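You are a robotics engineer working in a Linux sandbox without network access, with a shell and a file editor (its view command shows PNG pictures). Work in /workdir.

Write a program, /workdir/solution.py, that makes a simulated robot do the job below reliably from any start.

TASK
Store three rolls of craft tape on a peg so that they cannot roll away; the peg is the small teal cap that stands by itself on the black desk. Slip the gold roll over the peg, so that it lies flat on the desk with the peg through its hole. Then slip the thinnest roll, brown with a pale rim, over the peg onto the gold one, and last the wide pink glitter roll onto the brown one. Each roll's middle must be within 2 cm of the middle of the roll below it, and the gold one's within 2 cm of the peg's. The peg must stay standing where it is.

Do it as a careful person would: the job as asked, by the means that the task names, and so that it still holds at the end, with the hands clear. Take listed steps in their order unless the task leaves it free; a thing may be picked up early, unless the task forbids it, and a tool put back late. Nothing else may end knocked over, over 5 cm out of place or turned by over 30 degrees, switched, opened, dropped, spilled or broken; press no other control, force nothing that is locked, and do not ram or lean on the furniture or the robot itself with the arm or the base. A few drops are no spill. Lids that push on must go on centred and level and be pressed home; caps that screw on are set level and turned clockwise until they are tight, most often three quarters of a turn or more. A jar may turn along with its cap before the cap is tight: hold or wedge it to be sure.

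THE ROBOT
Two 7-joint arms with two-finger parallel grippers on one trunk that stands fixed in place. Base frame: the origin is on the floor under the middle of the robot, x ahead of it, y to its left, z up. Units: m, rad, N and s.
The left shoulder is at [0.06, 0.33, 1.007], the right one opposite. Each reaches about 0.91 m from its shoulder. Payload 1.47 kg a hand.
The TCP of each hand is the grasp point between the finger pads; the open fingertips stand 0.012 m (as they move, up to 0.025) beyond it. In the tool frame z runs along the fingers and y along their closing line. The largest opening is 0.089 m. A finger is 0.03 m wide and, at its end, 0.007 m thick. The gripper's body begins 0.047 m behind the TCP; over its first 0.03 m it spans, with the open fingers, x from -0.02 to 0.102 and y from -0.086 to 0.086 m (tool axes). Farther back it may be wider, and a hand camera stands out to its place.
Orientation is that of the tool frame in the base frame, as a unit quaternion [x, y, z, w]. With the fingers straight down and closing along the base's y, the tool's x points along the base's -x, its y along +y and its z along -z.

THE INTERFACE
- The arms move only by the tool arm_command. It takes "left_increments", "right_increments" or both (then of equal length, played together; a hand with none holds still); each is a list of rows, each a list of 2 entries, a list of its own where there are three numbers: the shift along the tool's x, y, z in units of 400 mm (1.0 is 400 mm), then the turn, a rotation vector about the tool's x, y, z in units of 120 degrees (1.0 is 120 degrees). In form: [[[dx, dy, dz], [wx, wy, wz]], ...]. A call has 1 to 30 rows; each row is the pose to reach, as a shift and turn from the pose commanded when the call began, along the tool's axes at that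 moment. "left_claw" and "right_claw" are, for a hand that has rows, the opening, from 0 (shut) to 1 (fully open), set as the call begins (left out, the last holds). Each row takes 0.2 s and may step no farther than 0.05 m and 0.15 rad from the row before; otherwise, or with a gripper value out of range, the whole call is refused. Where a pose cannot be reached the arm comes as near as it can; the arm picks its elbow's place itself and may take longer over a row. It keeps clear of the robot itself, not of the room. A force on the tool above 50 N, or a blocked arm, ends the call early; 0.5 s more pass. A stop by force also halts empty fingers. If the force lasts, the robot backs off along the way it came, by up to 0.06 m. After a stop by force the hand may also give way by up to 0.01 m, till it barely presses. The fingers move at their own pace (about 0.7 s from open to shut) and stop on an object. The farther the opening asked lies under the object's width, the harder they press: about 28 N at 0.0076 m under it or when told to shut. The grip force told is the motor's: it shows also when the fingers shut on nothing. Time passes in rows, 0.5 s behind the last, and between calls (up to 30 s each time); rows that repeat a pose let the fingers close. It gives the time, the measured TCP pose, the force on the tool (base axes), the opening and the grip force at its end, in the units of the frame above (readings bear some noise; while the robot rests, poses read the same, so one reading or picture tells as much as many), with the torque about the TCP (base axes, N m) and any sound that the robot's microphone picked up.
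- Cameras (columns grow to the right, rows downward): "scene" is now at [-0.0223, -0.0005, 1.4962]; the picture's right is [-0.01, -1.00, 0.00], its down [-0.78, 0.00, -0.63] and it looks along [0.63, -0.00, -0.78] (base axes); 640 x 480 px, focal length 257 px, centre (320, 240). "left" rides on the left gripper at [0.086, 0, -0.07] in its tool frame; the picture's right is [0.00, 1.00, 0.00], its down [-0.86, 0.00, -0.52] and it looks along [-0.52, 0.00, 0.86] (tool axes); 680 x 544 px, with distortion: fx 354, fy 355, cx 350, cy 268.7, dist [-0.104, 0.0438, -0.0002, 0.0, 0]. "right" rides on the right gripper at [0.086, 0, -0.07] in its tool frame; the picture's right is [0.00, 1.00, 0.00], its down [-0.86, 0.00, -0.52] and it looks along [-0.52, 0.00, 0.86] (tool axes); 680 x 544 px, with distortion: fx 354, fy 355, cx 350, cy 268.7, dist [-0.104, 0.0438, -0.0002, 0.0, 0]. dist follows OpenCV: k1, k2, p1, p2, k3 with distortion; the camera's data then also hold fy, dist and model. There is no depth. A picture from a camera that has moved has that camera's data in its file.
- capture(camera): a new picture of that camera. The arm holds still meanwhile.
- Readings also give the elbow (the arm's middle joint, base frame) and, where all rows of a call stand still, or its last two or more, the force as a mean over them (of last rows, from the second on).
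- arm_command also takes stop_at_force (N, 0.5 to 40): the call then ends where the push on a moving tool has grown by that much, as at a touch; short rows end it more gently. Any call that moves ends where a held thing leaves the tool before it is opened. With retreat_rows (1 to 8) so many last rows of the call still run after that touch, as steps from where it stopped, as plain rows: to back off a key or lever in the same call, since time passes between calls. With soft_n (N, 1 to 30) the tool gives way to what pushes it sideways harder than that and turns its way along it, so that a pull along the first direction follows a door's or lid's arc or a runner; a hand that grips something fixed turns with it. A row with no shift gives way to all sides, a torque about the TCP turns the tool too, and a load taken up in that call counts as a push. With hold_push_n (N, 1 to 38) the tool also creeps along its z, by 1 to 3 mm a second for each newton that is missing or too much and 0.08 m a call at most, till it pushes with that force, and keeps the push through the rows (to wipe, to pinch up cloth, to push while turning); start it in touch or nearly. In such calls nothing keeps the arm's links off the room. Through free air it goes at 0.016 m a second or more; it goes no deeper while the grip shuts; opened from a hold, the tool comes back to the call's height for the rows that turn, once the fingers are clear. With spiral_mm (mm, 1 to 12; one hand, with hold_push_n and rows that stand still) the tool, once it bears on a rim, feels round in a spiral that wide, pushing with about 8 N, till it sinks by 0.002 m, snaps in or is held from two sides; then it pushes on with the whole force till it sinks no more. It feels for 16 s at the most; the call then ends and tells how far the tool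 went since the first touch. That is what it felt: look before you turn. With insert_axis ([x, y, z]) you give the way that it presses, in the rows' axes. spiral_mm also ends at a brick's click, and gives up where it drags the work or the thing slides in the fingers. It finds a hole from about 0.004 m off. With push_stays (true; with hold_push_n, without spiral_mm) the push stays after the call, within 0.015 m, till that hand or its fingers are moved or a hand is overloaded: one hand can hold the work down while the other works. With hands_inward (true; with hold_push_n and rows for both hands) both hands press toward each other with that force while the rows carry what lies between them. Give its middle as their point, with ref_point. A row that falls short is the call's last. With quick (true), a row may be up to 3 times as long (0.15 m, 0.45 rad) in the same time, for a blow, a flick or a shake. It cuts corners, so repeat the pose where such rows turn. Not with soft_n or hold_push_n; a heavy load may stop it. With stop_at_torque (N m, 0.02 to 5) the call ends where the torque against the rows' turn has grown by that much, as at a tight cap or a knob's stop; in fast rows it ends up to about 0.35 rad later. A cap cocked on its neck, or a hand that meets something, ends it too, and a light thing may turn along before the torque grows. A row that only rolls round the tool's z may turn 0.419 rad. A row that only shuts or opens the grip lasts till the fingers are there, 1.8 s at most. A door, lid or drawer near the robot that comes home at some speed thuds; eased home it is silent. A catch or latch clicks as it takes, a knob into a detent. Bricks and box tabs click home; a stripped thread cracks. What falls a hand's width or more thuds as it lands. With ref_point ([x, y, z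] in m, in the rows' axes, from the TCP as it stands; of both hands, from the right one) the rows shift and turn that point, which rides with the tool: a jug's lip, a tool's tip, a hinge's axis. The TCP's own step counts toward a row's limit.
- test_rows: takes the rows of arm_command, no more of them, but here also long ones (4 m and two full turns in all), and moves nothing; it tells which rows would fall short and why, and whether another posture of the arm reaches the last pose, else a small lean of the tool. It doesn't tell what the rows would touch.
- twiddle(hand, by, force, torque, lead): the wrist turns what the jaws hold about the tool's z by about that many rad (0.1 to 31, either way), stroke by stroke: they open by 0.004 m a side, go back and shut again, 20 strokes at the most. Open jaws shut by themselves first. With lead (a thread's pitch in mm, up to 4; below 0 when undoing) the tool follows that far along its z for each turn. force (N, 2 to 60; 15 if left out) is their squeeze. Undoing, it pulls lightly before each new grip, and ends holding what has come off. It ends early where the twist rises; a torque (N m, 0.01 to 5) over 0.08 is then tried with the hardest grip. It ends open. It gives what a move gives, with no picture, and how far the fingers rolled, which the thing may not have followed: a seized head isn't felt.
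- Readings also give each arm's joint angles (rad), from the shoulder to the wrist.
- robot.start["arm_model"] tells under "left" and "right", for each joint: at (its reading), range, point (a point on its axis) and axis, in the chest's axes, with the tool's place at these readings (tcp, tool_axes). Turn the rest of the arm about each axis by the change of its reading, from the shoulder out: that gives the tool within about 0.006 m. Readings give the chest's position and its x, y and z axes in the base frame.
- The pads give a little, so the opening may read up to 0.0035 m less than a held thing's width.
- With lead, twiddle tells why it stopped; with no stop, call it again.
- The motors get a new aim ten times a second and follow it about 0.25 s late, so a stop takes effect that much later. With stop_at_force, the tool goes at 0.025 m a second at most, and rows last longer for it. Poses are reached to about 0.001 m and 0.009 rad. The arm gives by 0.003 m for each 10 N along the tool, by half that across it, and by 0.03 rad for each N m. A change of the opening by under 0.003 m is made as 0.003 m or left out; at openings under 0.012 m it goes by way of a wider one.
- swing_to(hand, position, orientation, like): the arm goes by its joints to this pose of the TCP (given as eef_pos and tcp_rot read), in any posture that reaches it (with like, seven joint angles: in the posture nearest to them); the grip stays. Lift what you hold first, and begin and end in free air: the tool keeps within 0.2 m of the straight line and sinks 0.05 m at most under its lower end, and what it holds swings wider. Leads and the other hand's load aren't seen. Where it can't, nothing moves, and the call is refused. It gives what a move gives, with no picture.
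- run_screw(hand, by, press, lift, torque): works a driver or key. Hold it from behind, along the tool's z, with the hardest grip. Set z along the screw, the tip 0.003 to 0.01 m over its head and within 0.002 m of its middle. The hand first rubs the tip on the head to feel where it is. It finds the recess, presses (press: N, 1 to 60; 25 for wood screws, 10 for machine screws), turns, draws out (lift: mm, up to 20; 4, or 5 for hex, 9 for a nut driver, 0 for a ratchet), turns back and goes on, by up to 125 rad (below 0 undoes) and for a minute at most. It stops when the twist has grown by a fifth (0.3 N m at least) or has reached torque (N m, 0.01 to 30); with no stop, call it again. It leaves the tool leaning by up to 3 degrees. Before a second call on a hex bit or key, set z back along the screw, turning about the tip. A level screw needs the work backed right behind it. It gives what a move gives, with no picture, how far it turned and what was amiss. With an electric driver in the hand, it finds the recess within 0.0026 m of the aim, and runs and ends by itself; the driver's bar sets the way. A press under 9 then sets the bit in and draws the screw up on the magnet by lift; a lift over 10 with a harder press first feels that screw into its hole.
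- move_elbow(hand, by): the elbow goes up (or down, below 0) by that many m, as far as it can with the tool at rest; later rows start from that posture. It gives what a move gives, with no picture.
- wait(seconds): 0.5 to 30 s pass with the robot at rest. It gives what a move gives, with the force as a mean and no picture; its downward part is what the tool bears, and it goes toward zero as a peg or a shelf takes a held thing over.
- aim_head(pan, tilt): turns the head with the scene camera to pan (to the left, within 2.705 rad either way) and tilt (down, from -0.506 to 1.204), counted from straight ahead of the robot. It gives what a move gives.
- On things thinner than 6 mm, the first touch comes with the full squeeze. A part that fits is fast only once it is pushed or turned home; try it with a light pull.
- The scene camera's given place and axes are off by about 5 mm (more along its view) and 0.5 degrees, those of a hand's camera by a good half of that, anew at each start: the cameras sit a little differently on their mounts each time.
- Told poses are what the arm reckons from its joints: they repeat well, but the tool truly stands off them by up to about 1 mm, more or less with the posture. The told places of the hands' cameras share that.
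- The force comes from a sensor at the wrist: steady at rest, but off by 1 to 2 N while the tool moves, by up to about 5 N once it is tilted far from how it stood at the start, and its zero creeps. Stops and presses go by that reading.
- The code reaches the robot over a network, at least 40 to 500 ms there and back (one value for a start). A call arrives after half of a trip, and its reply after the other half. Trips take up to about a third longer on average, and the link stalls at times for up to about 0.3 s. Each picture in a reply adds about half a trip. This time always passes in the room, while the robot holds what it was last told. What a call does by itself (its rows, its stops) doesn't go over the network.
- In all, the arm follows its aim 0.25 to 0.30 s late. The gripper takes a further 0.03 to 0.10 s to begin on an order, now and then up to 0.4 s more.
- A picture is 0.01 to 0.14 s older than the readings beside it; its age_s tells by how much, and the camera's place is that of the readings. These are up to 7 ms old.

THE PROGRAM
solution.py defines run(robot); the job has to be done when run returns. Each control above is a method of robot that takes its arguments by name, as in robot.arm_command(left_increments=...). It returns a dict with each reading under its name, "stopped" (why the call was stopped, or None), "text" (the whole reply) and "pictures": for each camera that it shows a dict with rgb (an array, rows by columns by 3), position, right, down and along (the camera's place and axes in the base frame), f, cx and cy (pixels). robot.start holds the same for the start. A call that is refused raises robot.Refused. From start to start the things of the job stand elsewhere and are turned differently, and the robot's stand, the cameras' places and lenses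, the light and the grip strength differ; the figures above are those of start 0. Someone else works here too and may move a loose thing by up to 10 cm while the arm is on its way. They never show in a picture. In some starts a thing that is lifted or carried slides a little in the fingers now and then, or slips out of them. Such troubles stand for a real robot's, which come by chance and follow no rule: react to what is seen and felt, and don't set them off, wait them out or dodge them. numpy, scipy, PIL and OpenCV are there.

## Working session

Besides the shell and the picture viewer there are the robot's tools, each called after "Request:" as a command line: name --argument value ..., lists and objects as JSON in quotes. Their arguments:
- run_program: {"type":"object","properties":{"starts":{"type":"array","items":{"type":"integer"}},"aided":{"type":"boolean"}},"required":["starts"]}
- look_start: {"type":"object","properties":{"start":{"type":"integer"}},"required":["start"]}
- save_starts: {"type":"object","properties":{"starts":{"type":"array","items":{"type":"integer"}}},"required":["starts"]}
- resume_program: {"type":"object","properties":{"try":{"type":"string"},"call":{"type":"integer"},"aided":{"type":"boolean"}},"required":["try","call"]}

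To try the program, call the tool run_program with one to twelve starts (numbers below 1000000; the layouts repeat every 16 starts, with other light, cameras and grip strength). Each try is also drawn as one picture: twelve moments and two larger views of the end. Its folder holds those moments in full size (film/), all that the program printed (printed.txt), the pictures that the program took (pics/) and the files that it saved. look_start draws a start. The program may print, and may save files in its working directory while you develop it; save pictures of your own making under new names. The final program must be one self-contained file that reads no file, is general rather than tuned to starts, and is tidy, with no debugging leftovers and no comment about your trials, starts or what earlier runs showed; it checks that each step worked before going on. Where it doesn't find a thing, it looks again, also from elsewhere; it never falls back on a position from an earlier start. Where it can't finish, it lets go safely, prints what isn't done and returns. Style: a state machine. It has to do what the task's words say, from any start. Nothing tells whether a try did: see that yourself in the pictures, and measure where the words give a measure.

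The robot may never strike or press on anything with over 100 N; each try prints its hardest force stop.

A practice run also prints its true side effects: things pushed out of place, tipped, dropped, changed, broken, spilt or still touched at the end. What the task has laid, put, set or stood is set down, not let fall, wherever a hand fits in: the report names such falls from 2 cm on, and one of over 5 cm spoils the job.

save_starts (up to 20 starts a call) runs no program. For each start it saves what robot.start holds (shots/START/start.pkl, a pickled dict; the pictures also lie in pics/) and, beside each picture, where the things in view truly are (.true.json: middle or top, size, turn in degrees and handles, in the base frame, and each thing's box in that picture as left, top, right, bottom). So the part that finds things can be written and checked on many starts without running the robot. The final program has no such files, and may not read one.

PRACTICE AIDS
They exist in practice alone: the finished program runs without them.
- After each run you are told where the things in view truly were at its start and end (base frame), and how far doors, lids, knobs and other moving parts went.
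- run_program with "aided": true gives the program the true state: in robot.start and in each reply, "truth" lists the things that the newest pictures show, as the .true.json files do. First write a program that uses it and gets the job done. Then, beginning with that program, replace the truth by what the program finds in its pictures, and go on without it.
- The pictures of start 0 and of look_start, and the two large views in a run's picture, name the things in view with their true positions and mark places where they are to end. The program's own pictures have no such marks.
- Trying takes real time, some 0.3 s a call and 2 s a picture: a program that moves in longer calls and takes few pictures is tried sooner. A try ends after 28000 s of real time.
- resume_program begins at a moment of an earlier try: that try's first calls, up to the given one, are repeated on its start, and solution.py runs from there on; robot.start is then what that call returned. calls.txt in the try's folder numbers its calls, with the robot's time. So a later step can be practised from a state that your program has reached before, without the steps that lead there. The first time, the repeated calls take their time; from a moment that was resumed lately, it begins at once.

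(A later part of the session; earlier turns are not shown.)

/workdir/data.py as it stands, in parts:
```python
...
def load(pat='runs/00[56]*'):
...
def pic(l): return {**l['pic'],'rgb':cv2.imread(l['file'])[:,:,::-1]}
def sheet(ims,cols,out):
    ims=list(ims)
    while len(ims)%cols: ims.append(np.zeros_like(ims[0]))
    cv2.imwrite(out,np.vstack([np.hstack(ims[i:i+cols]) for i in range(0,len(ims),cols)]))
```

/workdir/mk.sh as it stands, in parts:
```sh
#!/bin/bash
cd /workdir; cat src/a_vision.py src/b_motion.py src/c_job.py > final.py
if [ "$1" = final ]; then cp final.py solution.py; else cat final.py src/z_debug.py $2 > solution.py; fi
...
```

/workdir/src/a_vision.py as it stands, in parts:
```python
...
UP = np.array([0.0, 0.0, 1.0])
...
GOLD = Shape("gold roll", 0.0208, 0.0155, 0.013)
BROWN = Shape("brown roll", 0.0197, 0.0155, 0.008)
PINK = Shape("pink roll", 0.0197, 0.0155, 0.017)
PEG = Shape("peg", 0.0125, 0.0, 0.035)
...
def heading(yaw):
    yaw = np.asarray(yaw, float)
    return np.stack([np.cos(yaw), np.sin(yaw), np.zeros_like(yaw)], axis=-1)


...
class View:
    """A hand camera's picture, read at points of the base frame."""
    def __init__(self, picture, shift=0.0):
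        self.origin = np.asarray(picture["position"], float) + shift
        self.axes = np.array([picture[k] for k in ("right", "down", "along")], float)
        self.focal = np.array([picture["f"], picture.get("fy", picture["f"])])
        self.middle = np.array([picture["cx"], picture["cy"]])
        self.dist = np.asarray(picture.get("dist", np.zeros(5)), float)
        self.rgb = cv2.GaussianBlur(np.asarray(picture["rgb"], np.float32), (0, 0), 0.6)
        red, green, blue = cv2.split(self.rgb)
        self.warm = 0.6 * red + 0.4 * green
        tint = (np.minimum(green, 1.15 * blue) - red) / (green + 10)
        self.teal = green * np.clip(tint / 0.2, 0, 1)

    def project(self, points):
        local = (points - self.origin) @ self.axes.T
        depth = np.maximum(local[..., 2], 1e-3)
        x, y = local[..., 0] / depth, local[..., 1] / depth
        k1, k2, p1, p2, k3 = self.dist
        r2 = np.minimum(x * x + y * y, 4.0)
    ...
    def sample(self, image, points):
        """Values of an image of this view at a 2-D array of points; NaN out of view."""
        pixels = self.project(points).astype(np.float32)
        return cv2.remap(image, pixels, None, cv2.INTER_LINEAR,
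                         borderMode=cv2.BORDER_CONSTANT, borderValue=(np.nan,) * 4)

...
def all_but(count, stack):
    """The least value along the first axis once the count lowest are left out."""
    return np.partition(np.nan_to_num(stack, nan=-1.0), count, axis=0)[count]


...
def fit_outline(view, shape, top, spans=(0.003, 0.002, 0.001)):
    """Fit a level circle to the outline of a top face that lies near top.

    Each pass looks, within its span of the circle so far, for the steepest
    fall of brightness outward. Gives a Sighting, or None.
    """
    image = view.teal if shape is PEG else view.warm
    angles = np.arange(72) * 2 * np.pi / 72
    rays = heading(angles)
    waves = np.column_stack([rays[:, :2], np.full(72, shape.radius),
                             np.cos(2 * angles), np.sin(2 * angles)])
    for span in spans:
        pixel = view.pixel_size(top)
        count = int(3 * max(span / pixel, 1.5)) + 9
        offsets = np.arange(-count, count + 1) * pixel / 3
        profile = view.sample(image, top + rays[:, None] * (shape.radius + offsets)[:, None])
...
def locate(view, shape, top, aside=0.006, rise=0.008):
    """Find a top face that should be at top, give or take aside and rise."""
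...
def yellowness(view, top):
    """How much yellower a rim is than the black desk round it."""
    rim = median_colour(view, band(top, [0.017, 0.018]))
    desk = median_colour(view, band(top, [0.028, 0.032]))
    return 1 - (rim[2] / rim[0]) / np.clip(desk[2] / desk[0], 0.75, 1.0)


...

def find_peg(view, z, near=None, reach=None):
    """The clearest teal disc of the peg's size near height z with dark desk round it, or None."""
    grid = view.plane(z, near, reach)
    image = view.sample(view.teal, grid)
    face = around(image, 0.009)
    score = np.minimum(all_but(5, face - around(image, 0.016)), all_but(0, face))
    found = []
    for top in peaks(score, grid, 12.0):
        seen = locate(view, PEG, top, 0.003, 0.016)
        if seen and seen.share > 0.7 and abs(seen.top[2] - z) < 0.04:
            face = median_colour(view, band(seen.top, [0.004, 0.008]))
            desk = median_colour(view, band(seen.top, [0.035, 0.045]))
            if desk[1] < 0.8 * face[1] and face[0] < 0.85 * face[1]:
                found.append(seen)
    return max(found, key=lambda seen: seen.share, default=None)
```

Request:
run_program --starts '[33,34,36,37,38,39]' --aided true

```text
start 33: the program ran to its end; ended at 290 s after 178 calls; force stops 0; side effects: washi words tipped; washi glitter tipped; washi gold tipped; picture: runs/012_start33/film.png
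truly, at the start (base frame, m): foil washi tape middle [0.629, -0.401, 0.756], turned 2.0 degrees; desk front strip top [0.69, 0.2, 0.75], turned -90.0 degrees; lettered washi tape middle [0.772, 0.359, 0.754], turned 64.0 degrees; glitter washi tape middle [0.758, 0.012, 0.758], turned -133.0 degrees; glue stick cap middle [0.69, -0.05, 0.767], turned -90.0 degrees
truly, at the end (base frame, m): foil washi tape middle [0.69, -0.051, 0.756], turned 151.0 degrees; desk front strip top [0.69, 0.2, 0.75], turned -90.0 degrees; lettered washi tape middle [0.69, -0.051, 0.767], turned 118.0 degrees; glitter washi tape middle [0.69, -0.051, 0.779], turned -83.0 degrees; glue stick middle [0.69, 0.7, 0.791], turned -90.0 degrees
truly, parts that move: ink pad lid turns from 0 (shut) to 180 (open) degrees: 180 at the start, 180 to 180 on the way, 180 at the end; stapler arm turns from 0 (shut) to 9 (open) degrees: -0 at the start, -0 to -0 on the way, -0 at the end; punch button slides from 0 (shut) to 6 (open) mm: -0 at the start, -0 to -0 on the way, -0 at the end
The gold, brown and pink rolls are on the peg.
INJ gold  r=19 a=5.8; gold /lower:Dropped; landed [66.  2.] z 0.756 tilt 180; gold  align err [1. 1.] tilt 180; brown/reach>CHOOSE; brown/approach>CHOOSE; INJ brown r=23 a=3.3; brown/lower:Dropped; landed [-58.  20.] z 0.754 tilt 180; brown align err [-1.  0.] tilt 180; INJ pink  r=11 a=2.2; pink /lower:Dropped; landed [-55.  21.] z 0.758 tilt 180; pink  align err [1. 0.] tilt 180

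start 34: the program ran to its end; ended at 230 s after 160 calls; force stops 0; side effects: washi gold tipped; picture: runs/012_start34/film.png
truly, at the start (base frame, m): foil washi tape middle [0.716, -0.294, 0.756], turned 171.0 degrees; desk front strip top [0.74, 0.15, 0.75], turned -90.0 degrees; lettered washi tape middle [0.702, 0.299, 0.754], turned -92.0 degrees; glitter washi tape middle [0.832, 0.028, 0.758], turned 177.0 degrees; glue stick cap middle [0.74, -0.1, 0.767], turned -90.0 degrees; bead bracelet middle [0.96, -0.124, 0.755], turned -90.0 degrees; review notepad middle [0.979, -0.252, 0.752], turned -89.0 degrees
truly, at the end (base frame, m): 
Not on the peg: brown roll, pink roll; the brown roll was not found.
INJ gold  r=8 a=2.0; PEG [0.744, -0.102, 0.767] tilt 0 in lower; gold /lower:Dropped; landed [-39.  30.] z 0.756 tilt 180; gold  align err [ 0. -1.] tilt 180; brown align err [-42. 401.] tilt 0; INJ brown r=4 a=0.7; brown/lower:Dropped; landed [-42. 401.] z 0.754 tilt 0; brown/check>UNHOOK; brown align err [-42. 401.] tilt 0; PEG [0.744, -0.104, 0.767] tilt 0 in lower; brown/check>CHOOSE

start 36: the program ran to its end; ended at 190 s after 150 calls; force stops 0; side effects: washi words tipped; washi gold tipped; picture: runs/012_start36/film.png
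truly, at the start (base frame, m): foil washi tape middle [0.651, -0.422, 0.756], turned -132.0 degrees; desk front strip top [0.69, 0.15, 0.75], turned -90.0 degrees; lettered washi tape middle [0.727, 0.122, 0.754], turned 132.0 degrees; glitter washi tape middle [0.587, -0.109, 0.758], turned -112.0 degrees; glue stick cap middle [0.69, -0.1, 0.767], turned -90.0 degrees
truly, at the end (base frame, m): foil washi tape middle [0.69, -0.102, 0.756], turned 141.0 degrees; desk front strip top [0.69, 0.15, 0.75], turned -90.0 degrees; lettered washi tape middle [0.689, -0.101, 0.767], turned -173.0 degrees; glitter washi tape middle [0.587, -0.109, 0.758], turned -112.0 degrees; glue stick middle [0.69, 0.65, 0.791], turned -90.0 degrees; glue stick cap middle [0.689, -0.102, 0.767], turned -90.0 degrees
truly, parts that move: stapler arm turns from 0 (shut) to 9 (open) degrees: -0 at the start, -0 to -0 on the way, -0 at the end; ink pad lid turns from 0 (shut) to 180 (open) degrees: 180 at the start, 180 to 180 on the way, 180 at the end
Not on the peg: brown roll, pink roll; the brown roll was not found.
INJ gold  r=8 a=1.3; PEG [0.689, -0.102, 0.767] tilt 0 in lower; gold /lower:Dropped; landed [-3. 48.] z 0.756 tilt 180; gold  align err [0. 0.] tilt 179; brown align err [ 38. 224.] tilt 0; INJ brown r=9 a=4.9; brown/lower:Dropped; landed [-14. -50.] z 0.754 tilt 180; brown align err [0. 0.] tilt 180; brown/check>CHOOSE

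start 37: the program ran to its end; ended at 232 s after 162 calls; force stops 0; side effects: washi words tipped; washi glitter tipped; washi gold tipped; picture: runs/012_start37/film.png
truly, at the start (base frame, m): foil washi tape middle [0.654, -0.22, 0.756], turned 65.0 degrees; desk front strip top [0.74, 0.2, 0.75], turned -90.0 degrees; lettered washi tape middle [0.774, 0.33, 0.754], turned 92.0 degrees; glitter washi tape middle [0.659, 0.258, 0.758], turned -124.0 degrees; glue stick cap middle [0.74, -0.05, 0.767], turned -90.0 degrees; glue stick middle [0.74, 0.7, 0.791], turned -90.0 degrees; box lid middle [0.985, 0.295, 0.847], turned -90.0 degrees; bead bracelet middle [0.96, -0.074, 0.755], turned -90.0 degrees
truly, at the end (base frame, m): foil washi tape middle [0.742, -0.051, 0.756], turned 14.0 degrees; desk front strip top [0.74, 0.2, 0.75], turned -90.0 degrees; lettered washi tape middle [0.743, -0.053, 0.767], turned 61.0 degrees; glitter washi tape middle [0.742, -0.052, 0.779], turned 0.0 degrees
truly, parts that move: ink pad lid turns from 0 (shut) to 180 (open) degrees: 180 at the start, 180 to 180 on the way, 180 at the end
The gold, brown and pink rolls are on the peg.
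INJ gold  r=8 a=2.0; PEG [0.742, -0.052, 0.767] tilt 0 in lower; gold /lower:Dropped; landed [-37.  33.] z 0.756 tilt 180; gold  align err [1. 1.] tilt 180; INJ brown r=14 a=6.2; brown/lower:Dropped; landed [12. -8.] z 0.799 tilt 0; brown align err [12. -8.] tilt 0; INJ pink  r=23 a=0.7; pink /lower:Dropped; landed [66. 16.] z 0.758 tilt 180; pink  align err [0. 0.] tilt 180

start 38: the program ran to its end; ended at 182 s after 135 calls; force stops 0; side effects: washi words tipped; washi gold tipped; picture: runs/012_start38/film.png
truly, at the start (base frame, m): foil washi tape middle [0.8, -0.01, 0.756], turned -4.0 degrees; desk front strip top [0.74, 0.2, 0.75], turned -90.0 degrees; lettered washi tape middle [0.724, 0.104, 0.754], turned -144.0 degrees; glitter washi tape middle [0.861, -0.105, 0.758], turned -167.0 degrees; glue stick cap middle [0.74, -0.05, 0.767], turned -90.0 degrees; torn sticker middle [0.945, 0.172, 0.75], turned -78.0 degrees
truly, at the end (base frame, m): 
Not on the peg: brown roll, pink roll; the brown roll was not found.
INJ gold  r=8 a=3.7; gold /lower:Dropped; landed [-4. -6.] z 0.803 tilt 0; gold  align err [0. 1.] tilt 180; REFUSED it found no way there; nothing moved; INJ brown r=8 a=2.2; brown/lower:Dropped; landed [0. 8.] z 0.78 tilt 48; brown/check>UNHOOK; brown/unhook>SURVEY

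start 39: the program ran to its end; ended at 640 s after 340 calls; force stops 0; side effects: washi gold tipped; picture: runs/012_start39/film.png
truly, at the start (base frame, m): foil washi tape middle [0.58, -0.373, 0.756], turned -145.0 degrees; desk front strip top [0.69, 0.25, 0.75], turned -90.0 degrees; lettered washi tape middle [0.641, 0.173, 0.754], turned -137.0 degrees; glitter washi tape middle [0.794, 0.011, 0.758], turned 102.0 degrees; glue stick cap middle [0.69, 0.0, 0.767], turned -90.0 degrees; torn sticker middle [0.895, 0.222, 0.75], turned -78.0 degrees; blossom note pack middle [0.917, 0.119, 0.751], turned -90.0 degrees
truly, at the end (base frame, m): foil washi tape middle [0.69, -0.001, 0.756], turned -174.0 degrees; desk front strip top [0.69, 0.25, 0.75], turned -90.0 degrees; lettered washi tape middle [0.661, 0.001, 0.762], turned -149.0 degrees; glitter washi tape middle [0.794, 0.011, 0.758], turned 102.0 degrees; glue stick middle [0.69, 0.75, 0.791], turned -90.0 degrees
Not on the peg: brown roll, pink roll; too many attempts at the brown roll failed.
INJ gold  r=15 a=1.7; gold /lower:Dropped; landed [-32.  42.] z 0.756 tilt 180; gold  align err [1. 0.] tilt 180; brown align err [-49. 173.] tilt 0; INJ brown r=26 a=3.6; PEG [0.693, 0.0, 0.767] tilt 0 in lower; brown/lower:Dropped; landed [-32.   1.] z 0.762 tilt 25; brown/approach>CHOOSE; brown/check>CHOOSE; brown/approach>CHOOSE; brown/approach>CHOOSE; brown/approach>CHOOSE; brown/approach>CHOOSE; brown/approach>CHOOSE; brown/approach>CHOOSE; brown/approach>CHOOSE; brown/approach>CHOOSE; brown/approach>CHOOSE; brown/approach>CHOOSE; brown/approach>CHOOSE; brown/approach>CHOOSE; brown/approach>CHOOSE; brown/approach>CHOOSE; brown/approach>CHOOSE; brown/approach>CHOOSE; brown/approach>CHOOSE;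 brown/approach>CHOOSE
```

```bash
cd /workdir && cat grid.py; for r in 34 36 38; do echo == $r; grep -v " J " runs/012_start$r/trace.txt | sed -E 's/ +/ /g' | awk '/INJ brown/{f=1} f' | cut -c1-130 | grep -vE "^ [0-9.]+ (left|right) pick" | awk '/survey/{n++} n<1' | tail -42; done
```

```text
import sys,cv2,numpy as np
# usage: grid.py out cols scale crop(x0,y0,x1,y1 or -) files...
out,cols,sc,crop=sys.argv[1],int(sys.argv[2]),float(sys.argv[3]),sys.argv[4]
ims=[]
for f in sys.argv[5:]:
    im=cv2.imread(f)
    if im.shape[:2]!=(544,680): im=cv2.resize(im,(680,544))
    if crop!='-':
        x0,y0,x1,y1=map(int,crop.split(',')); im=im[y0:y1,x0:x1]
    im=cv2.resize(im,None,fx=sc,fy=sc,interpolation=cv2.INTER_AREA if sc<1 else cv2.INTER_CUBIC)
    p=f.split('/'); cv2.putText(im,p[1][-9:]+' '+p[-1][:-4],(2,14),0,0.45,(0,255,0)); ims.append(im)
while len(ims)%cols: ims.append(np.zeros_like(ims[0]))
cv2.imwrite(out,np.vstack([np.hstack(ims[i:i+cols]) for i in range(0,len(ims),cols)]))
== 34
 131.9 locate brown roll ([0.8, -0.2, 6.2], 0.62, 0.03)
 134.8 pic 33
 134.8 locate peg ([0.5, 0.7, -8.4], 0.56, 0.43)
 134.8 locate brown roll ([0.8, 0.3, 8.7], 0.58, 0.05)
 134.8 brown/check>UNHOOK
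 134.8 unhook brown [('pink ', [0.832, 0.025])] peg [ 0.7439 -0.1035 0.785 ]
 142.6 set_down brown [('pink ', [0.832, 0.025])] peg [ 0.7439 -0.1035 0.785 ]
 150.2 choose brown [('pink ', [0.832, 0.025]), ('brown', [0.744, -0.013])] peg [ 0.7439 -0.1035 0.785 ]
 150.2 approach brown [('pink ', [0.832, 0.025]), ('brown', [0.744, -0.013])] peg [ 0.7439 -0.1035 0.785 ]
 154.1 pic 34
 154.1 reach brown [('pink ', [0.831, 0.026]), ('brown', [0.744, -0.017])] peg [ 0.7439 -0.1035 0.785 ]
 156.1 pic 35
 156.1 locate brown roll ([0.6, 0.1, -1.2], 1.0, 0.02)
 163.0 pic 36
 163.0 locate brown roll ([-0.0, 0.0, -1.3], 1.0, 0.01)
 163.0 grasp brown [('pink ', [0.831, 0.026]), ('brown', [0.744, -0.017])] peg [ 0.7439 -0.1035 0.785 ]
 164.8 pic 37
 164.8 locate brown roll ([0.2, -0.3, -1.8], 0.89, 0.15)
 164.8 carry brown [('pink ', [0.831, 0.026])] peg [ 0.7439 -0.1035 0.785 ]
 168.4 pic 38
 168.4 locate brown roll ([0.4, 0.2, -0.8], 0.92, 0.14)
 168.4 locate peg ([-1.5, -1.4, -0.4], 0.68, 0.24)
 170.6 align brown [('pink ', [0.831, 0.026])] peg [ 0.7423 -0.1049 0.785 ]
 170.6 pic 39
 170.6 locate brown roll ([-0.4, 0.0, 0.4], 0.92, 0.14)
 170.6 locate peg ([0.9, 0.1, -4.1], 0.99, 0.02)
 172.0 pic 40
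 172.0 locate brown roll ([-0.1, -0.1, -0.3], 0.89, 0.14)
 172.0 locate peg ([-0.2, 0.0, -4.2], 0.94, 0.01)
 172.0 sag 0.7 here [ 0.7429 -0.1052 0.7916]
 172.0 brown align err [-42. 401.] tilt 0
 172.0 lower brown [('pink ', [0.831, 0.026])] peg [ 0.7432 -0.1049 0.785 ]
 175.5 PEG [0.744, -0.104, 0.767] tilt 0 in lower
 177.0 check brown [('pink ', [0.831, 0.026])] peg [ 0.7432 -0.1049 0.785 ]
 180.0 pic 41
 180.0 locate peg ([0.2, 0.1, -2.4], 1.0, 0.15)
 180.0 locate brown roll ([0.4, -0.1, 6.9], 0.72, 0.48)
 182.9 pic 42
 182.9 locate peg ([0.1, -0.3, -0.5], 1.0, 0.05)
 182.9 locate brown roll ([0.4, 0.0, 9.5], 0.72, 0.48)
 182.9 brown/check>CHOOSE
 182.9 choose brown [('pink ', [0.831, 0.026])] peg [ 0.7435 -0.1052 0.785 ]
== 36
 111.6 INJ brown r=9 a=4.9
 113.0 brown/lower:Dropped
 113.0 lost brown [('pink ', [0.588, -0.107])] peg [ 0.6895 -0.1018 0.7849]
 117.3 pic 32
 117.3 landed [-14. -50.] z 0.754 tilt 180
 117.3 choose brown [('pink ', [0.588, -0.107]), ('brown', [0.675, -0.151])] peg [ 0.6895 -0.1018 0.7849]
 120.4 approach brown [('pink ', [0.588, -0.107]), ('brown', [0.675, -0.151])] peg [ 0.6895 -0.1018 0.7849]
 122.9 pic 33
 122.9 reach brown [('pink ', [0.588, -0.109]), ('brown', [0.676, -0.152])] peg [ 0.6895 -0.1018 0.7849]
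 124.6 pic 34
 124.6 locate brown roll ([-0.6, -0.4, 0.5], 1.0, 0.02)
 131.0 pic 35
 131.0 locate brown roll ([0.0, 0.0, 0.5], 1.0, 0.01)
 131.0 grasp brown [('pink ', [0.588, -0.109]), ('brown', [0.675, -0.152])] peg [ 0.6895 -0.1018 0.7849]
 132.7 pic 36
 132.7 locate brown roll ([0.4, -0.6, 0.4], 1.0, 0.06)
 132.7 carry brown [('pink ', [0.588, -0.109])] peg [ 0.6895 -0.1018 0.7849]
 137.5 pic 37
 137.5 locate brown roll ([0.3, 0.7, -0.1], 1.0, 0.05)
 137.5 locate peg ([2.9, 1.0, -7.4], 0.72, 0.02)
 139.4 align brown [('pink ', [0.588, -0.109])] peg [ 0.6901 -0.1018 0.7849]
 139.4 pic 38
 139.4 locate brown roll ([-0.0, -0.2, -0.2], 1.0, 0.05)
 139.4 locate peg ([-0.3, -0.2, -0.9], 1.0, 0.2)
 140.5 pic 39
 140.5 locate brown roll ([-0.0, 0.1, 0.0], 1.0, 0.05)
 140.5 locate peg ([-0.2, 0.0, -1.1], 1.0, 0.15)
 140.5 sag 0.3 here [ 0.689 -0.1018 0.7917]
 140.5 brown align err [0. 0.] tilt 180
 140.5 lower brown [('pink ', [0.588, -0.109])] peg [ 0.6896 -0.1021 0.7849]
 145.1 check brown [('pink ', [0.588, -0.109])] peg [ 0.6896 -0.1021 0.7849]
 147.9 pic 40
 147.9 locate peg ([0.1, 0.4, 1.2], 0.99, 0.04)
 147.9 locate brown roll ([0.7, 0.6, 6.3], 0.78, 0.36)
 150.4 pic 41
 150.4 locate peg ([0.2, -0.2, 1.8], 1.0, 0.07)
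 150.4 locate brown roll ([0.8, 0.6, 6.8], 0.89, 0.38)
 150.4 brown/check>CHOOSE
 150.4 choose brown [('pink ', [0.588, -0.109])] peg [ 0.6898 -0.1019 0.7849]
== 38
 117.1 INJ brown r=8 a=2.2
 118.6 brown/lower:Dropped
 118.6 lost brown [('pink ', [0.861, -0.106])] peg [ 0.741 -0.0486 0.7851]
 123.1 pic 32
 123.1 landed [0. 8.] z 0.78 tilt 48
 123.1 choose brown [('pink ', [0.859, -0.103])] peg [ 0.741 -0.0486 0.7851]
 123.1 check brown [('pink ', [0.859, -0.103])] peg [ 0.741 -0.0486 0.7851]
 125.6 pic 33
 125.6 locate peg ([0.1, 0.2, -2.7], 0.56, 0.14)
 125.6 locate brown roll ([0.3, 2.2, 14.4], 0.42, 0.31)
 128.3 pic 34
 128.3 locate peg ([0.1, 0.3, -1.4], 0.56, 0.15)
 128.3 locate brown roll ([0.6, 2.2, 17.9], 0.46, 0.31)
 128.3 brown/check>UNHOOK
 128.3 unhook brown [('pink ', [0.859, -0.103])] peg [ 0.741 -0.0486 0.7851]
 135.9 brown/unhook>SURVEY
```

```bash
cd /workdir && ls runs/012_start34/pics | head -8; python3 - <<'E'
import pickle
for r in (34,36,38,39):
    L=pickle.load(open(f'/workdir/runs/012_start{r}/log.pkl','rb'))[0]
    print(r,[(i,l['tag']) for i,l in enumerate(L) if l['tag'].startswith(('check','lost'))])
E
cat data.py
```

```text
000_left.json
000_left.png
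000_right.json
000_right.png
000_scene.json
000_scene.png
004_left.json
004_left.png
34 [(12, 'lost gold'), (23, 'check gold'), (31, 'lost brown'), (32, 'check brown'), (33, 'check brown'), (41, 'check brown'), (42, 'check brown')]
36 [(13, 'lost gold'), (24, 'check gold'), (32, 'lost brown'), (40, 'check brown'), (41, 'check brown')]
38 [(12, 'lost gold'), (21, 'check gold'), (32, 'lost brown'), (33, 'check brown'), (34, 'check brown')]
39 [(12, 'lost gold'), (23, 'check gold'), (31, 'lost brown'), (33, 'check brown'), (34, 'check brown')]
import pickle,glob,cv2,numpy as np,os
def load(pat='runs/00[56]*'):
    out=[]
    for d in sorted(glob.glob(pat)):
        if not os.path.exists(d+'/log.pkl'): continue
        log=pickle.load(open(d+'/log.pkl','rb'))[0]
        fs=[f for f in sorted(glob.glob(d+'/pics/*.png')) if not os.path.basename(f).startswith('000')]
        assert len(fs)==len(log),(d,len(fs),len(log))
        for f,l in zip(fs,log): l['file']=f; l['run']=d.split('/')[1]; out.append(l)
    return out
def pic(l): return {**l['pic'],'rgb':cv2.imread(l['file'])[:,:,::-1]}
def sheet(ims,cols,out):
    ims=list(ims)
    while len(ims)%cols: ims.append(np.zeros_like(ims[0]))
    cv2.imwrite(out,np.vstack([np.hstack(ims[i:i+cols]) for i in range(0,len(ims),cols)]))
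```

```bash
cd /workdir && cat > crops.py <<'E'
import sys; sys.path.insert(0,'src')
from data import *
from a_vision import *
def crop(l,half=70,sc=2,at=None):
    v=View(pic(l)); p=l['truth']['peg']; c=np.array(p['centre']) if at is None else np.array(at); c[2]=0.772
    u,w=v.project(c).astype(int); im=cv2.copyMakeBorder(cv2.imread(l['file']),400,400,400,400,0)[w+400-half:w+400+half,u+400-half:u+400+half]
    im=cv2.resize(im,None,fx=sc,fy=sc,interpolation=cv2.INTER_CUBIC)
    cv2.putText(im,l['run'][-2:]+' '+os.path.basename(l['file'])[:3]+' '+l['tag'],(2,12),0,0.4,(0,255,0)); return im
if __name__=='__main__':
    D=[l for l in load(sys.argv[1]) if any(l['tag'].startswith(t) for t in sys.argv[2].split(','))]
    sheet([crop(l) for l in D[:20]],5,'pics/a.png')
E
python3 crops.py 'runs/012_start3[4689]' 'check brown,lost brown'
```

```text
(no output)
```

View /workdir/pics/a.png

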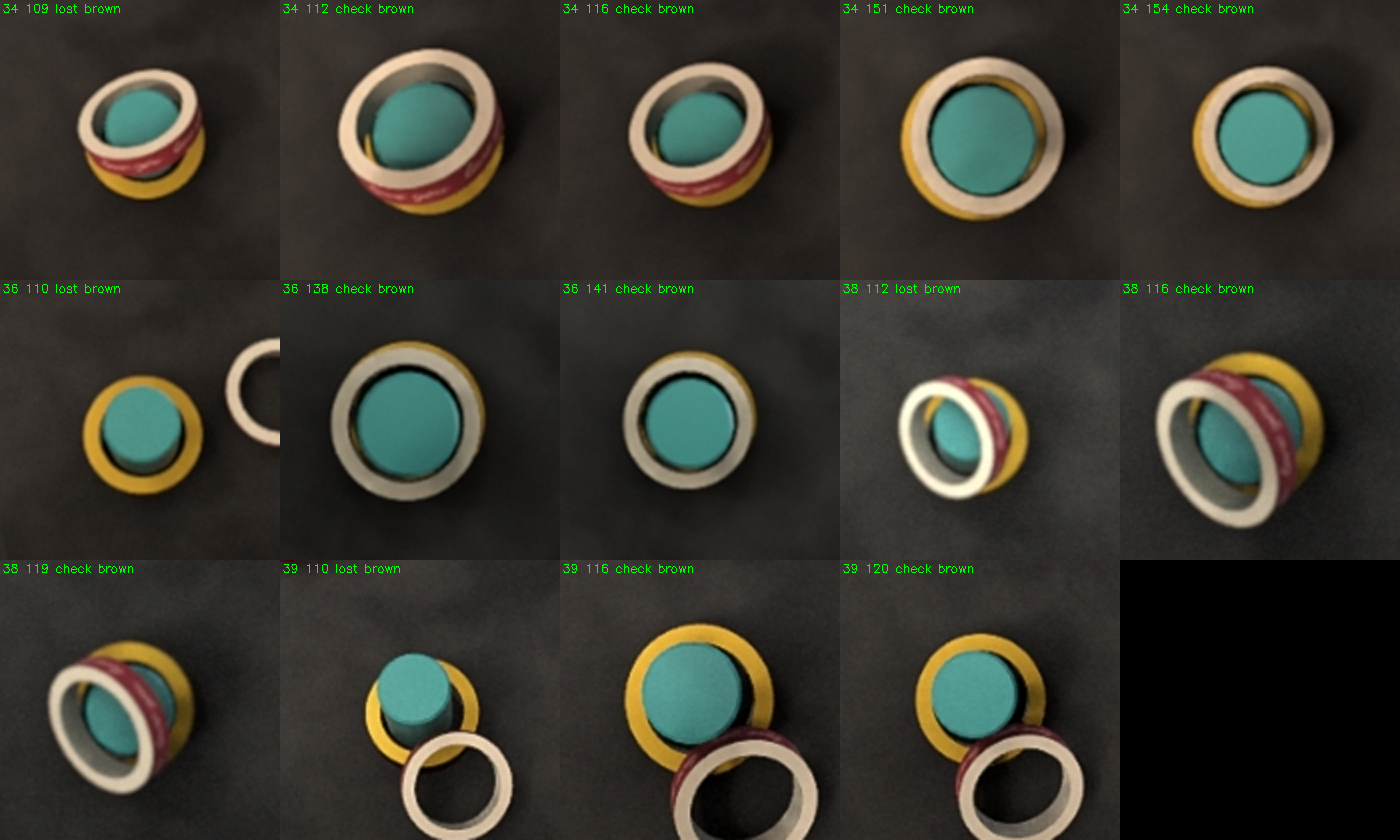

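```bash
cd /workdir && grep -B8 -A3 REFUSED runs/012_start38/trace.txt | cut -c1-170; python3 - <<'E'
def sub(p,pairs):
    s=open(p).read()
    for a,b,*n in pairs:
        assert s.count(a)==(n[0] if n else 1),(s.count(a),a)
        s=s.replace(a,b)
    open(p,'w').write(s)
sub('src/a_vision.py',[
('''        self.teal = green * np.clip(tint / 0.2, 0, 1)
''','''        self.teal = green * np.clip(tint / 0.2, 0, 1)
        self.pale = np.minimum(red, blue)

    def image_of(self, shape):
        """The image in which a thing's top is bright and the others in the stack are not."""
        return {PEG: self.teal, BROWN: self.pale, PINK: self.pale}.get(shape, self.warm)
'''),
("    image = view.teal if shape is PEG else view.warm\n","    image = view.image_of(shape)\n",2),
('''def find_peg(view''','''def find_leaning(view, shape, peg_top):
    """A roll that hangs on the peg or leans on the stack, sloping down away from it.

    Gives its middle and the direction of its slope, or None.
    """
    image = np.log(view.image_of(shape) + 25)
    ring = heading(np.arange(24) * np.pi / 12)
    spots = np.array([(out, dz) for out in np.arange(0.0, 0.042, 0.001)
                      for dz in (-0.018, -0.009, 0.0, 0.009)])
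    best, found = 0.15, None
    for slope in np.radians(np.arange(0, 360, 6)):
        tops = peg_top + spots @ [heading(slope), UP]
        for tilt in np.radians(np.arange(16, 65, 6)):
            turn = Rotation.from_euler("yz", [tilt, slope])
            inner, rim, outer = (view.sample(image, tops[:, None] + turn.apply(ring) * radius).T
                                 for radius in (0.0135, 0.0176, 0.022))
            score = all_but(3, rim - (inner + outer) / 2)
            if score.max() > best:
                best = score.max()
                found = tops[score.argmax()] - turn.apply(UP) * shape.height / 2, slope, tilt, best
    return found


def find_peg(view'''),
])
E
cat > tl.py <<'E'
import sys,time; sys.path.insert(0,'src')
from data import *
from a_vision import *
np.set_printoptions(precision=1,suppress=True,linewidth=200)
S={'gold':GOLD,'brown':BROWN,'pink':PINK}; B={'gold':0.75,'brown':0.763,'pink':0.771}
for l in load(sys.argv[1]):
    if not l['tag'].startswith('check'): continue
    k=l['tag'].split()[1]; sh=Rotation.from_rotvec(l['yaw']*UP).apply(l['off']); sh[2]=l['desk']-l['seen_desk']
    v=View(pic(l),sh); p=np.array(l['truth']['peg']['centre']); p[2]=0.785; t=l['truth'][k]
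    top=np.append(p[:2],B[k]+S[k].height); s=locate(v,S[k],top,0.0045,0.009); t0=time.time(); f=find_leaning(v,S[k],p) if len(sys.argv)>2 else None
    print(l['run'][-2:],k[:4],'true',(np.array(t['centre'])-p)*1000,t['tilt'],'|',s and '%s %.2f %.2f y%.2f'%((s.top-top)*1000,s.share,s.oval*1000,yellowness(v,s.top)),'|',f and '%s %.0f %.0f %.2f t%.1f'%((f[0]-p)*1000,np.degrees(f[1]),np.degrees(f[2]),f[3],time.time()-t0))
E
python3 tl.py 'runs/012*' 1
```

```text
  80.6       J arm_c r [0.391, 0.674, -0.012, 1.777, -0.079, -0.091, 0.075] tcp [0.735, -0.052, 0.868]
  82.7       J swing r [0.075, -0.452, -0.293, 2.566, 0.037, 0.36, -0.264] tcp [0.516, -0.42, 1.028]
  82.7    left pick [ 0.    -0.328  0.785  0.06   0.48 ] put [ 0.    -0.508  0.785  0.06   0.553]
  82.7 calibrate brown [('brown', [0.725, 0.104]), ('pink ', [0.861, -0.106])] peg [ 0.7415 -0.0493  0.7851]
  86.0       J swing l [0.897, 0.901, -0.466, 1.356, -0.459, 0.391, 1.173] tcp [0.735, -0.049, 0.867]
  88.5       J arm_c l [0.897, 0.901, -0.464, 1.353, -0.457, 0.394, 1.171] tcp [0.735, -0.05, 0.868]
  88.5   pic 22
  88.5     locate peg ([-0.1, -0.6, -0.7], 1.0, 0.05)
  88.5 REFUSED it found no way there; nothing moved
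  92.2       J arm_c l [-0.232, 1.148, 0.977, 1.377, -0.579, 0.387, -0.539] tcp [0.736, -0.04, 0.868]
  92.2   pic 23
  92.2     locate peg ([-0.8, -0.0, -1.6], 1.0, 0.02)
33 gold true [  1.   1. -29.] 180 | [0.9 0.3 0. ] 1.00 0.02 y0.73 | [ -0.7   0.3 -15.2] 336 16 0.72 t0.3
33 brow true [  0.   0. -18.] 180 | [0.  0.8 0.1] 1.00 0.05 y0.11 | [ -0.4   0.8 -12.8] 114 16 0.90 t0.3
33 pink true [ 1. -1. -6.] 180 | [ 0.5  0.3 -1. ] 1.00 0.01 y0.12 | [ 1.9  1.4 -8.2] 216 16 1.37 t0.3
34 gold true [  1.  -1. -29.] 180 | [-0.5 -1.2 -2.6] 1.00 0.01 y0.71 | [ -0.1  -0.2 -24.2] 228 16 0.90 t0.3
34 brow true [-42. 401. -31.] 0 | [ 0.7 -1.7  6.1] 0.57 0.03 y0.08 | [  2.7  -0.3 -12.3] 354 34 0.78 t0.3
34 brow true [-42. 401. -31.] 0 | [ 0.7 -1.2  8.4] 0.60 0.04 y0.13 | [  2.7  -0.3 -12.3] 354 34 0.84 t0.3
34 brow true [  0.  -1. -18.] 0 | [-0.4 -2.1 -1.9] 0.99 0.08 y0.10 | [  0.   -0.9 -12.8] 270 16 0.91 t0.3
34 brow true [  0.  -1. -18.] 0 | [-0.2 -2.4 -1.3] 0.96 0.09 y0.11 | [ -0.2  -0.9 -12.8] 258 16 0.92 t0.3
36 gold true [  0.   0. -28.] 180 | [ 0.4  0.7 -2.1] 1.00 0.02 y0.71 | [  1.8   0.2 -15.2] 186 16 0.77 t0.3
36 brow true [  0.   1. -18.] 180 | [ 0.3  1.2 -0. ] 0.96 0.10 y0.14 | [ -0.1  -0.1 -12.8] 42 16 0.96 t0.3
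36 brow true [  0.   1. -18.] 180 | [0.5 0.9 0.6] 1.00 0.10 y0.13 | [  0.1   1.1 -12.8] 264 16 0.98 t0.3
37 gold true [  1.   0. -29.] 180 | [ 0.5  1.  -1. ] 1.00 0.00 y0.71 | [  1.4   1.1 -15.2] 216 16 0.86 t0.3
37 brow true [  1.  -1. -18.] 180 | [ 0.4 -0.4 -0.4] 0.92 0.11 y0.12 | [ 0.9 -1.2 -3.7] 126 22 0.99 t0.3
37 pink true [ 0.  0. -6.] 180 | [ 1.   0.4 -0.6] 1.00 0.00 y0.14 | [-0.3 -0.1 -8.2] 18 16 1.26 t0.3
38 gold true [  0.   1. -29.] 180 | [ 0.6  0.5 -0.5] 1.00 0.03 y0.72 | [  1.7   0.6 -15.2] 198 16 0.76 t0.3
38 brow true [ 0.  8. -5.] 48 | [ 0.1  2.6 14.3] 0.42 0.27 y0.58 | [  0.    9.1 -11.8] 90 46 0.70 t0.3
38 brow true [ 0.  8. -5.] 48 | [ 0.5  2.6 17.9] 0.43 0.34 y0.57 | [ -1.    9.1 -11.8] 96 46 0.81 t0.3
39 gold true [  0.  -1. -29.] 180 | [ 0.5 -1.  -1.5] 1.00 0.02 y0.72 | [ -0.2   0.8 -15.2] 288 16 0.90 t0.3
39 brow true [-32.   1. -23.] 25 | [-2.1 -1.2  0.9] 0.83 0.01 y0.70 | [-31.1   0.  -21.5] 180 28 0.83 t0.3
39 brow true [-32.   1. -23.] 25 | [-1.9 -1.3  2.8] 0.85 0.06 y0.71 | [-29.1   0.  -12.5] 180 28 0.81 t0.3
```

```bash
cd /workdir && python3 - <<'E'
def sub(p,pairs):
    s=open(p).read()
    for a,b,*n in pairs:
        assert s.count(a)==(n[0] if n else 1),(s.count(a),a)
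        s=s.replace(a,b)
    open(p,'w').write(s)
sub('src/a_vision.py',[
('best, found = 0.15, None','best, found = 0.45, None'),
('''            score = all_but(3, rim - (inner + outer) / 2)
''','''            score = all_but(3, rim - (inner + outer) / 2)
            score[(spots[:, 0] < 0.015) & (tilt < 0.45)] = 0  # it would have slid down the peg
'''),
])
E
python3 tl.py 'runs/012*' 1 | awk -F'|' '{print $1,$3}'; sed -i 's/shape.height \/ 2, slope, tilt, best/shape.height \/ 2, slope/' src/a_vision.py; grep -n "def check" -A70 src/c_job.py | head -90
```

```text
33 gold true [  1.   1. -29.] 180   [ 3.1  0.  -5.7] 180 28 0.66 t0.3
33 brow true [  0.   0. -18.] 180   [ 1.1  1.5 -3.5] 234 28 0.86 t0.3
33 pink true [ 1. -1. -6.] 180   [-2.7  1.2  1.5] 336 28 1.24 t0.3
34 gold true [  1.  -1. -29.] 180   [ -0.2   1.  -14.7] 282 28 0.83 t0.3
34 brow true [-42. 401. -31.] 0   [  2.7  -0.3 -12.3] 354 34 0.78 t0.3
34 brow true [-42. 401. -31.] 0   [  2.7  -0.3 -12.3] 354 34 0.84 t0.3
34 brow true [  0.  -1. -18.] 0   [-0.1 -1.1 -3.5] 264 28 0.84 t0.3
34 brow true [  0.  -1. -18.] 0   [-0.1 -1.1 -3.5] 264 28 0.82 t0.3
36 gold true [  0.   0. -28.] 180   [ 2.6  1.5 -5.7] 210 28 0.69 t0.3
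36 brow true [  0.   1. -18.] 180   [ 0.1  0.1 -3.5] 42 28 0.86 t0.3
36 brow true [  0.   1. -18.] 180   [ 0.1  0.1 -3.5] 30 28 0.88 t0.3
37 gold true [  1.   0. -29.] 180   [ 2.8  1.2 -5.7] 204 28 0.80 t0.3
37 brow true [  1.  -1. -18.] 180   [ 0.1 -0.1 -3.5] 324 28 0.93 t0.3
37 pink true [ 0.  0. -6.] 180   [-1.8 -0.8  1.5] 24 28 1.21 t0.3
38 gold true [  0.   1. -29.] 180   [ 3.   0.6 -5.7] 192 28 0.68 t0.3
38 brow true [ 0.  8. -5.] 48   [  0.    9.1 -11.8] 90 46 0.70 t0.3
38 brow true [ 0.  8. -5.] 48   [ -1.    9.1 -11.8] 96 46 0.81 t0.3
39 gold true [  0.  -1. -29.] 180   [ -0.4   1.  -14.7] 294 28 0.86 t0.3
39 brow true [-32.   1. -23.] 25   [-31.1   0.  -21.5] 180 28 0.83 t0.3
39 brow true [-32.   1. -23.] 25   [-29.1   0.  -12.5] 180 28 0.81 t0.3
423:    def check(self):
424-        arm, covered = self.arm, False
425-        if apart(arm.here.point, self.peg) > 0.02:
426-            self.travel(arm, self.put.pose.at(self.peg, self.desk + TRAVEL_HEIGHT))
427-        for height in (0.06, 0.09):
428-            self.rise(arm, self.stack_top - self.desk + height)
429-            arm.move(self.put.pose.at(self.peg, self.stack_top + height), self.put.opening)
430-            view = self.look()
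431-            peg_seen = self.see_peg(view, 0.7)
432-            top = np.append(self.peg[:2], self.stack_top + self.roll.height)
433-            seen = locate(view, self.roll, top, 0.0045, 0.009)
434-            if (peg_seen and seen and seen.share > 0.55 and seen.oval < 0.0006
435-                    and abs(seen.top[2] - top[2]) < 0.006 and apart(seen.top, top) < 0.006
436-                    and (self.roll is GOLD or yellowness(view, seen.top) < 0.36)):
437-                self.stacked.append(self.roll)
438-                self.failed, self.setbacks, self.check_due = [], 0, False
439-                return State.END if len(self.stacked) == len(ROLLS) else State.CHOOSE
440-            covered = covered or not peg_seen
441-        self.check_due = covered
442-        return self.setback(State.UNHOOK if covered else State.CHOOSE)
443-
444-    def unhook(self):
445-        arm = self.arm
446-        arm.move(self.put.pose.at(self.peg, self.desk + CARRY_HEIGHT + 0.01), 0.060)
447-        arm.feel_down(max(self.stack_top + 0.002, self.peg_top[2] - 0.013))
448-        if not self.close_on_roll():
449-            return self.setback(State.SURVEY)
450-        self.rise(arm, CARRY_HEIGHT + 0.012)
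451-        return State.SET_DOWN
452-
453-    def set_down(self):
454-        """The free place is beside the peg, where both arms reach."""
455-        arm = self.arm
456-        obstacles, stances = self.obstacles(), []
457-        for x in (self.peg[0], self.peg[0] - 0.06):
458-            for y in self.peg[1] + arm.side * np.array([0.09, 0.14, 0.19, -0.09, -0.14]):
459-                point = self.above((x, y), GRIP_HEIGHT)
460-                stance = best_stance(arm, point, arm.pose.lean, obstacles)
461-                crowded = sum(max(0, 0.07 - apart(point, other.top)) for other in obstacles)
462-                stances.append((stance.cost + 500 * crowded + 2 * apart(point, arm.here.point),
463-                                stance))
464-        stance = min(stances, key=lambda entry: entry[0])[1]
465-        self.carry_to(stance.pose)
466-        for _ in range(2):
467-            arm.feel_down(self.desk - 0.005)
468-            if arm.here.point[2] < self.desk + 0.02:
469-                break
470-        self.let_go(stance.opening)
471-        self.loose.append(LooseRoll(self.roll, stance.pose.point))
472-        return State.CHOOSE
473-
474-    def lost(self):
475-        arm = self.arm
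476-        place = arm.here.point
477-        self.let_go(self.put.opening)
478-        self.rise(arm)
479-        self.check_due = apart(place, self.peg) < 0.09
480-        arm.move(arm.here.at(z=self.desk + 0.12).back(0.05))
481-        self.note_rolls(self.look(), place, 0.2)
482-        return State.CHOOSE
483-
484-    def back_off(self):
485-        arm = self.arm
486-        if arm.holding:
487-            return State.SET_DOWN
488-        self.failed.append((arm.name, arm.pose.yaw))
489-        for arm in self.arms:
490-            with suppress(Hindered):
491-                self.rise(arm, 0.12)
492-            if arm.here.point[2] < self.desk + TRAVEL_HEIGHT:
493-                arm.move(arm.here.at(z=self.desk + 0.12).back(0.05))
```

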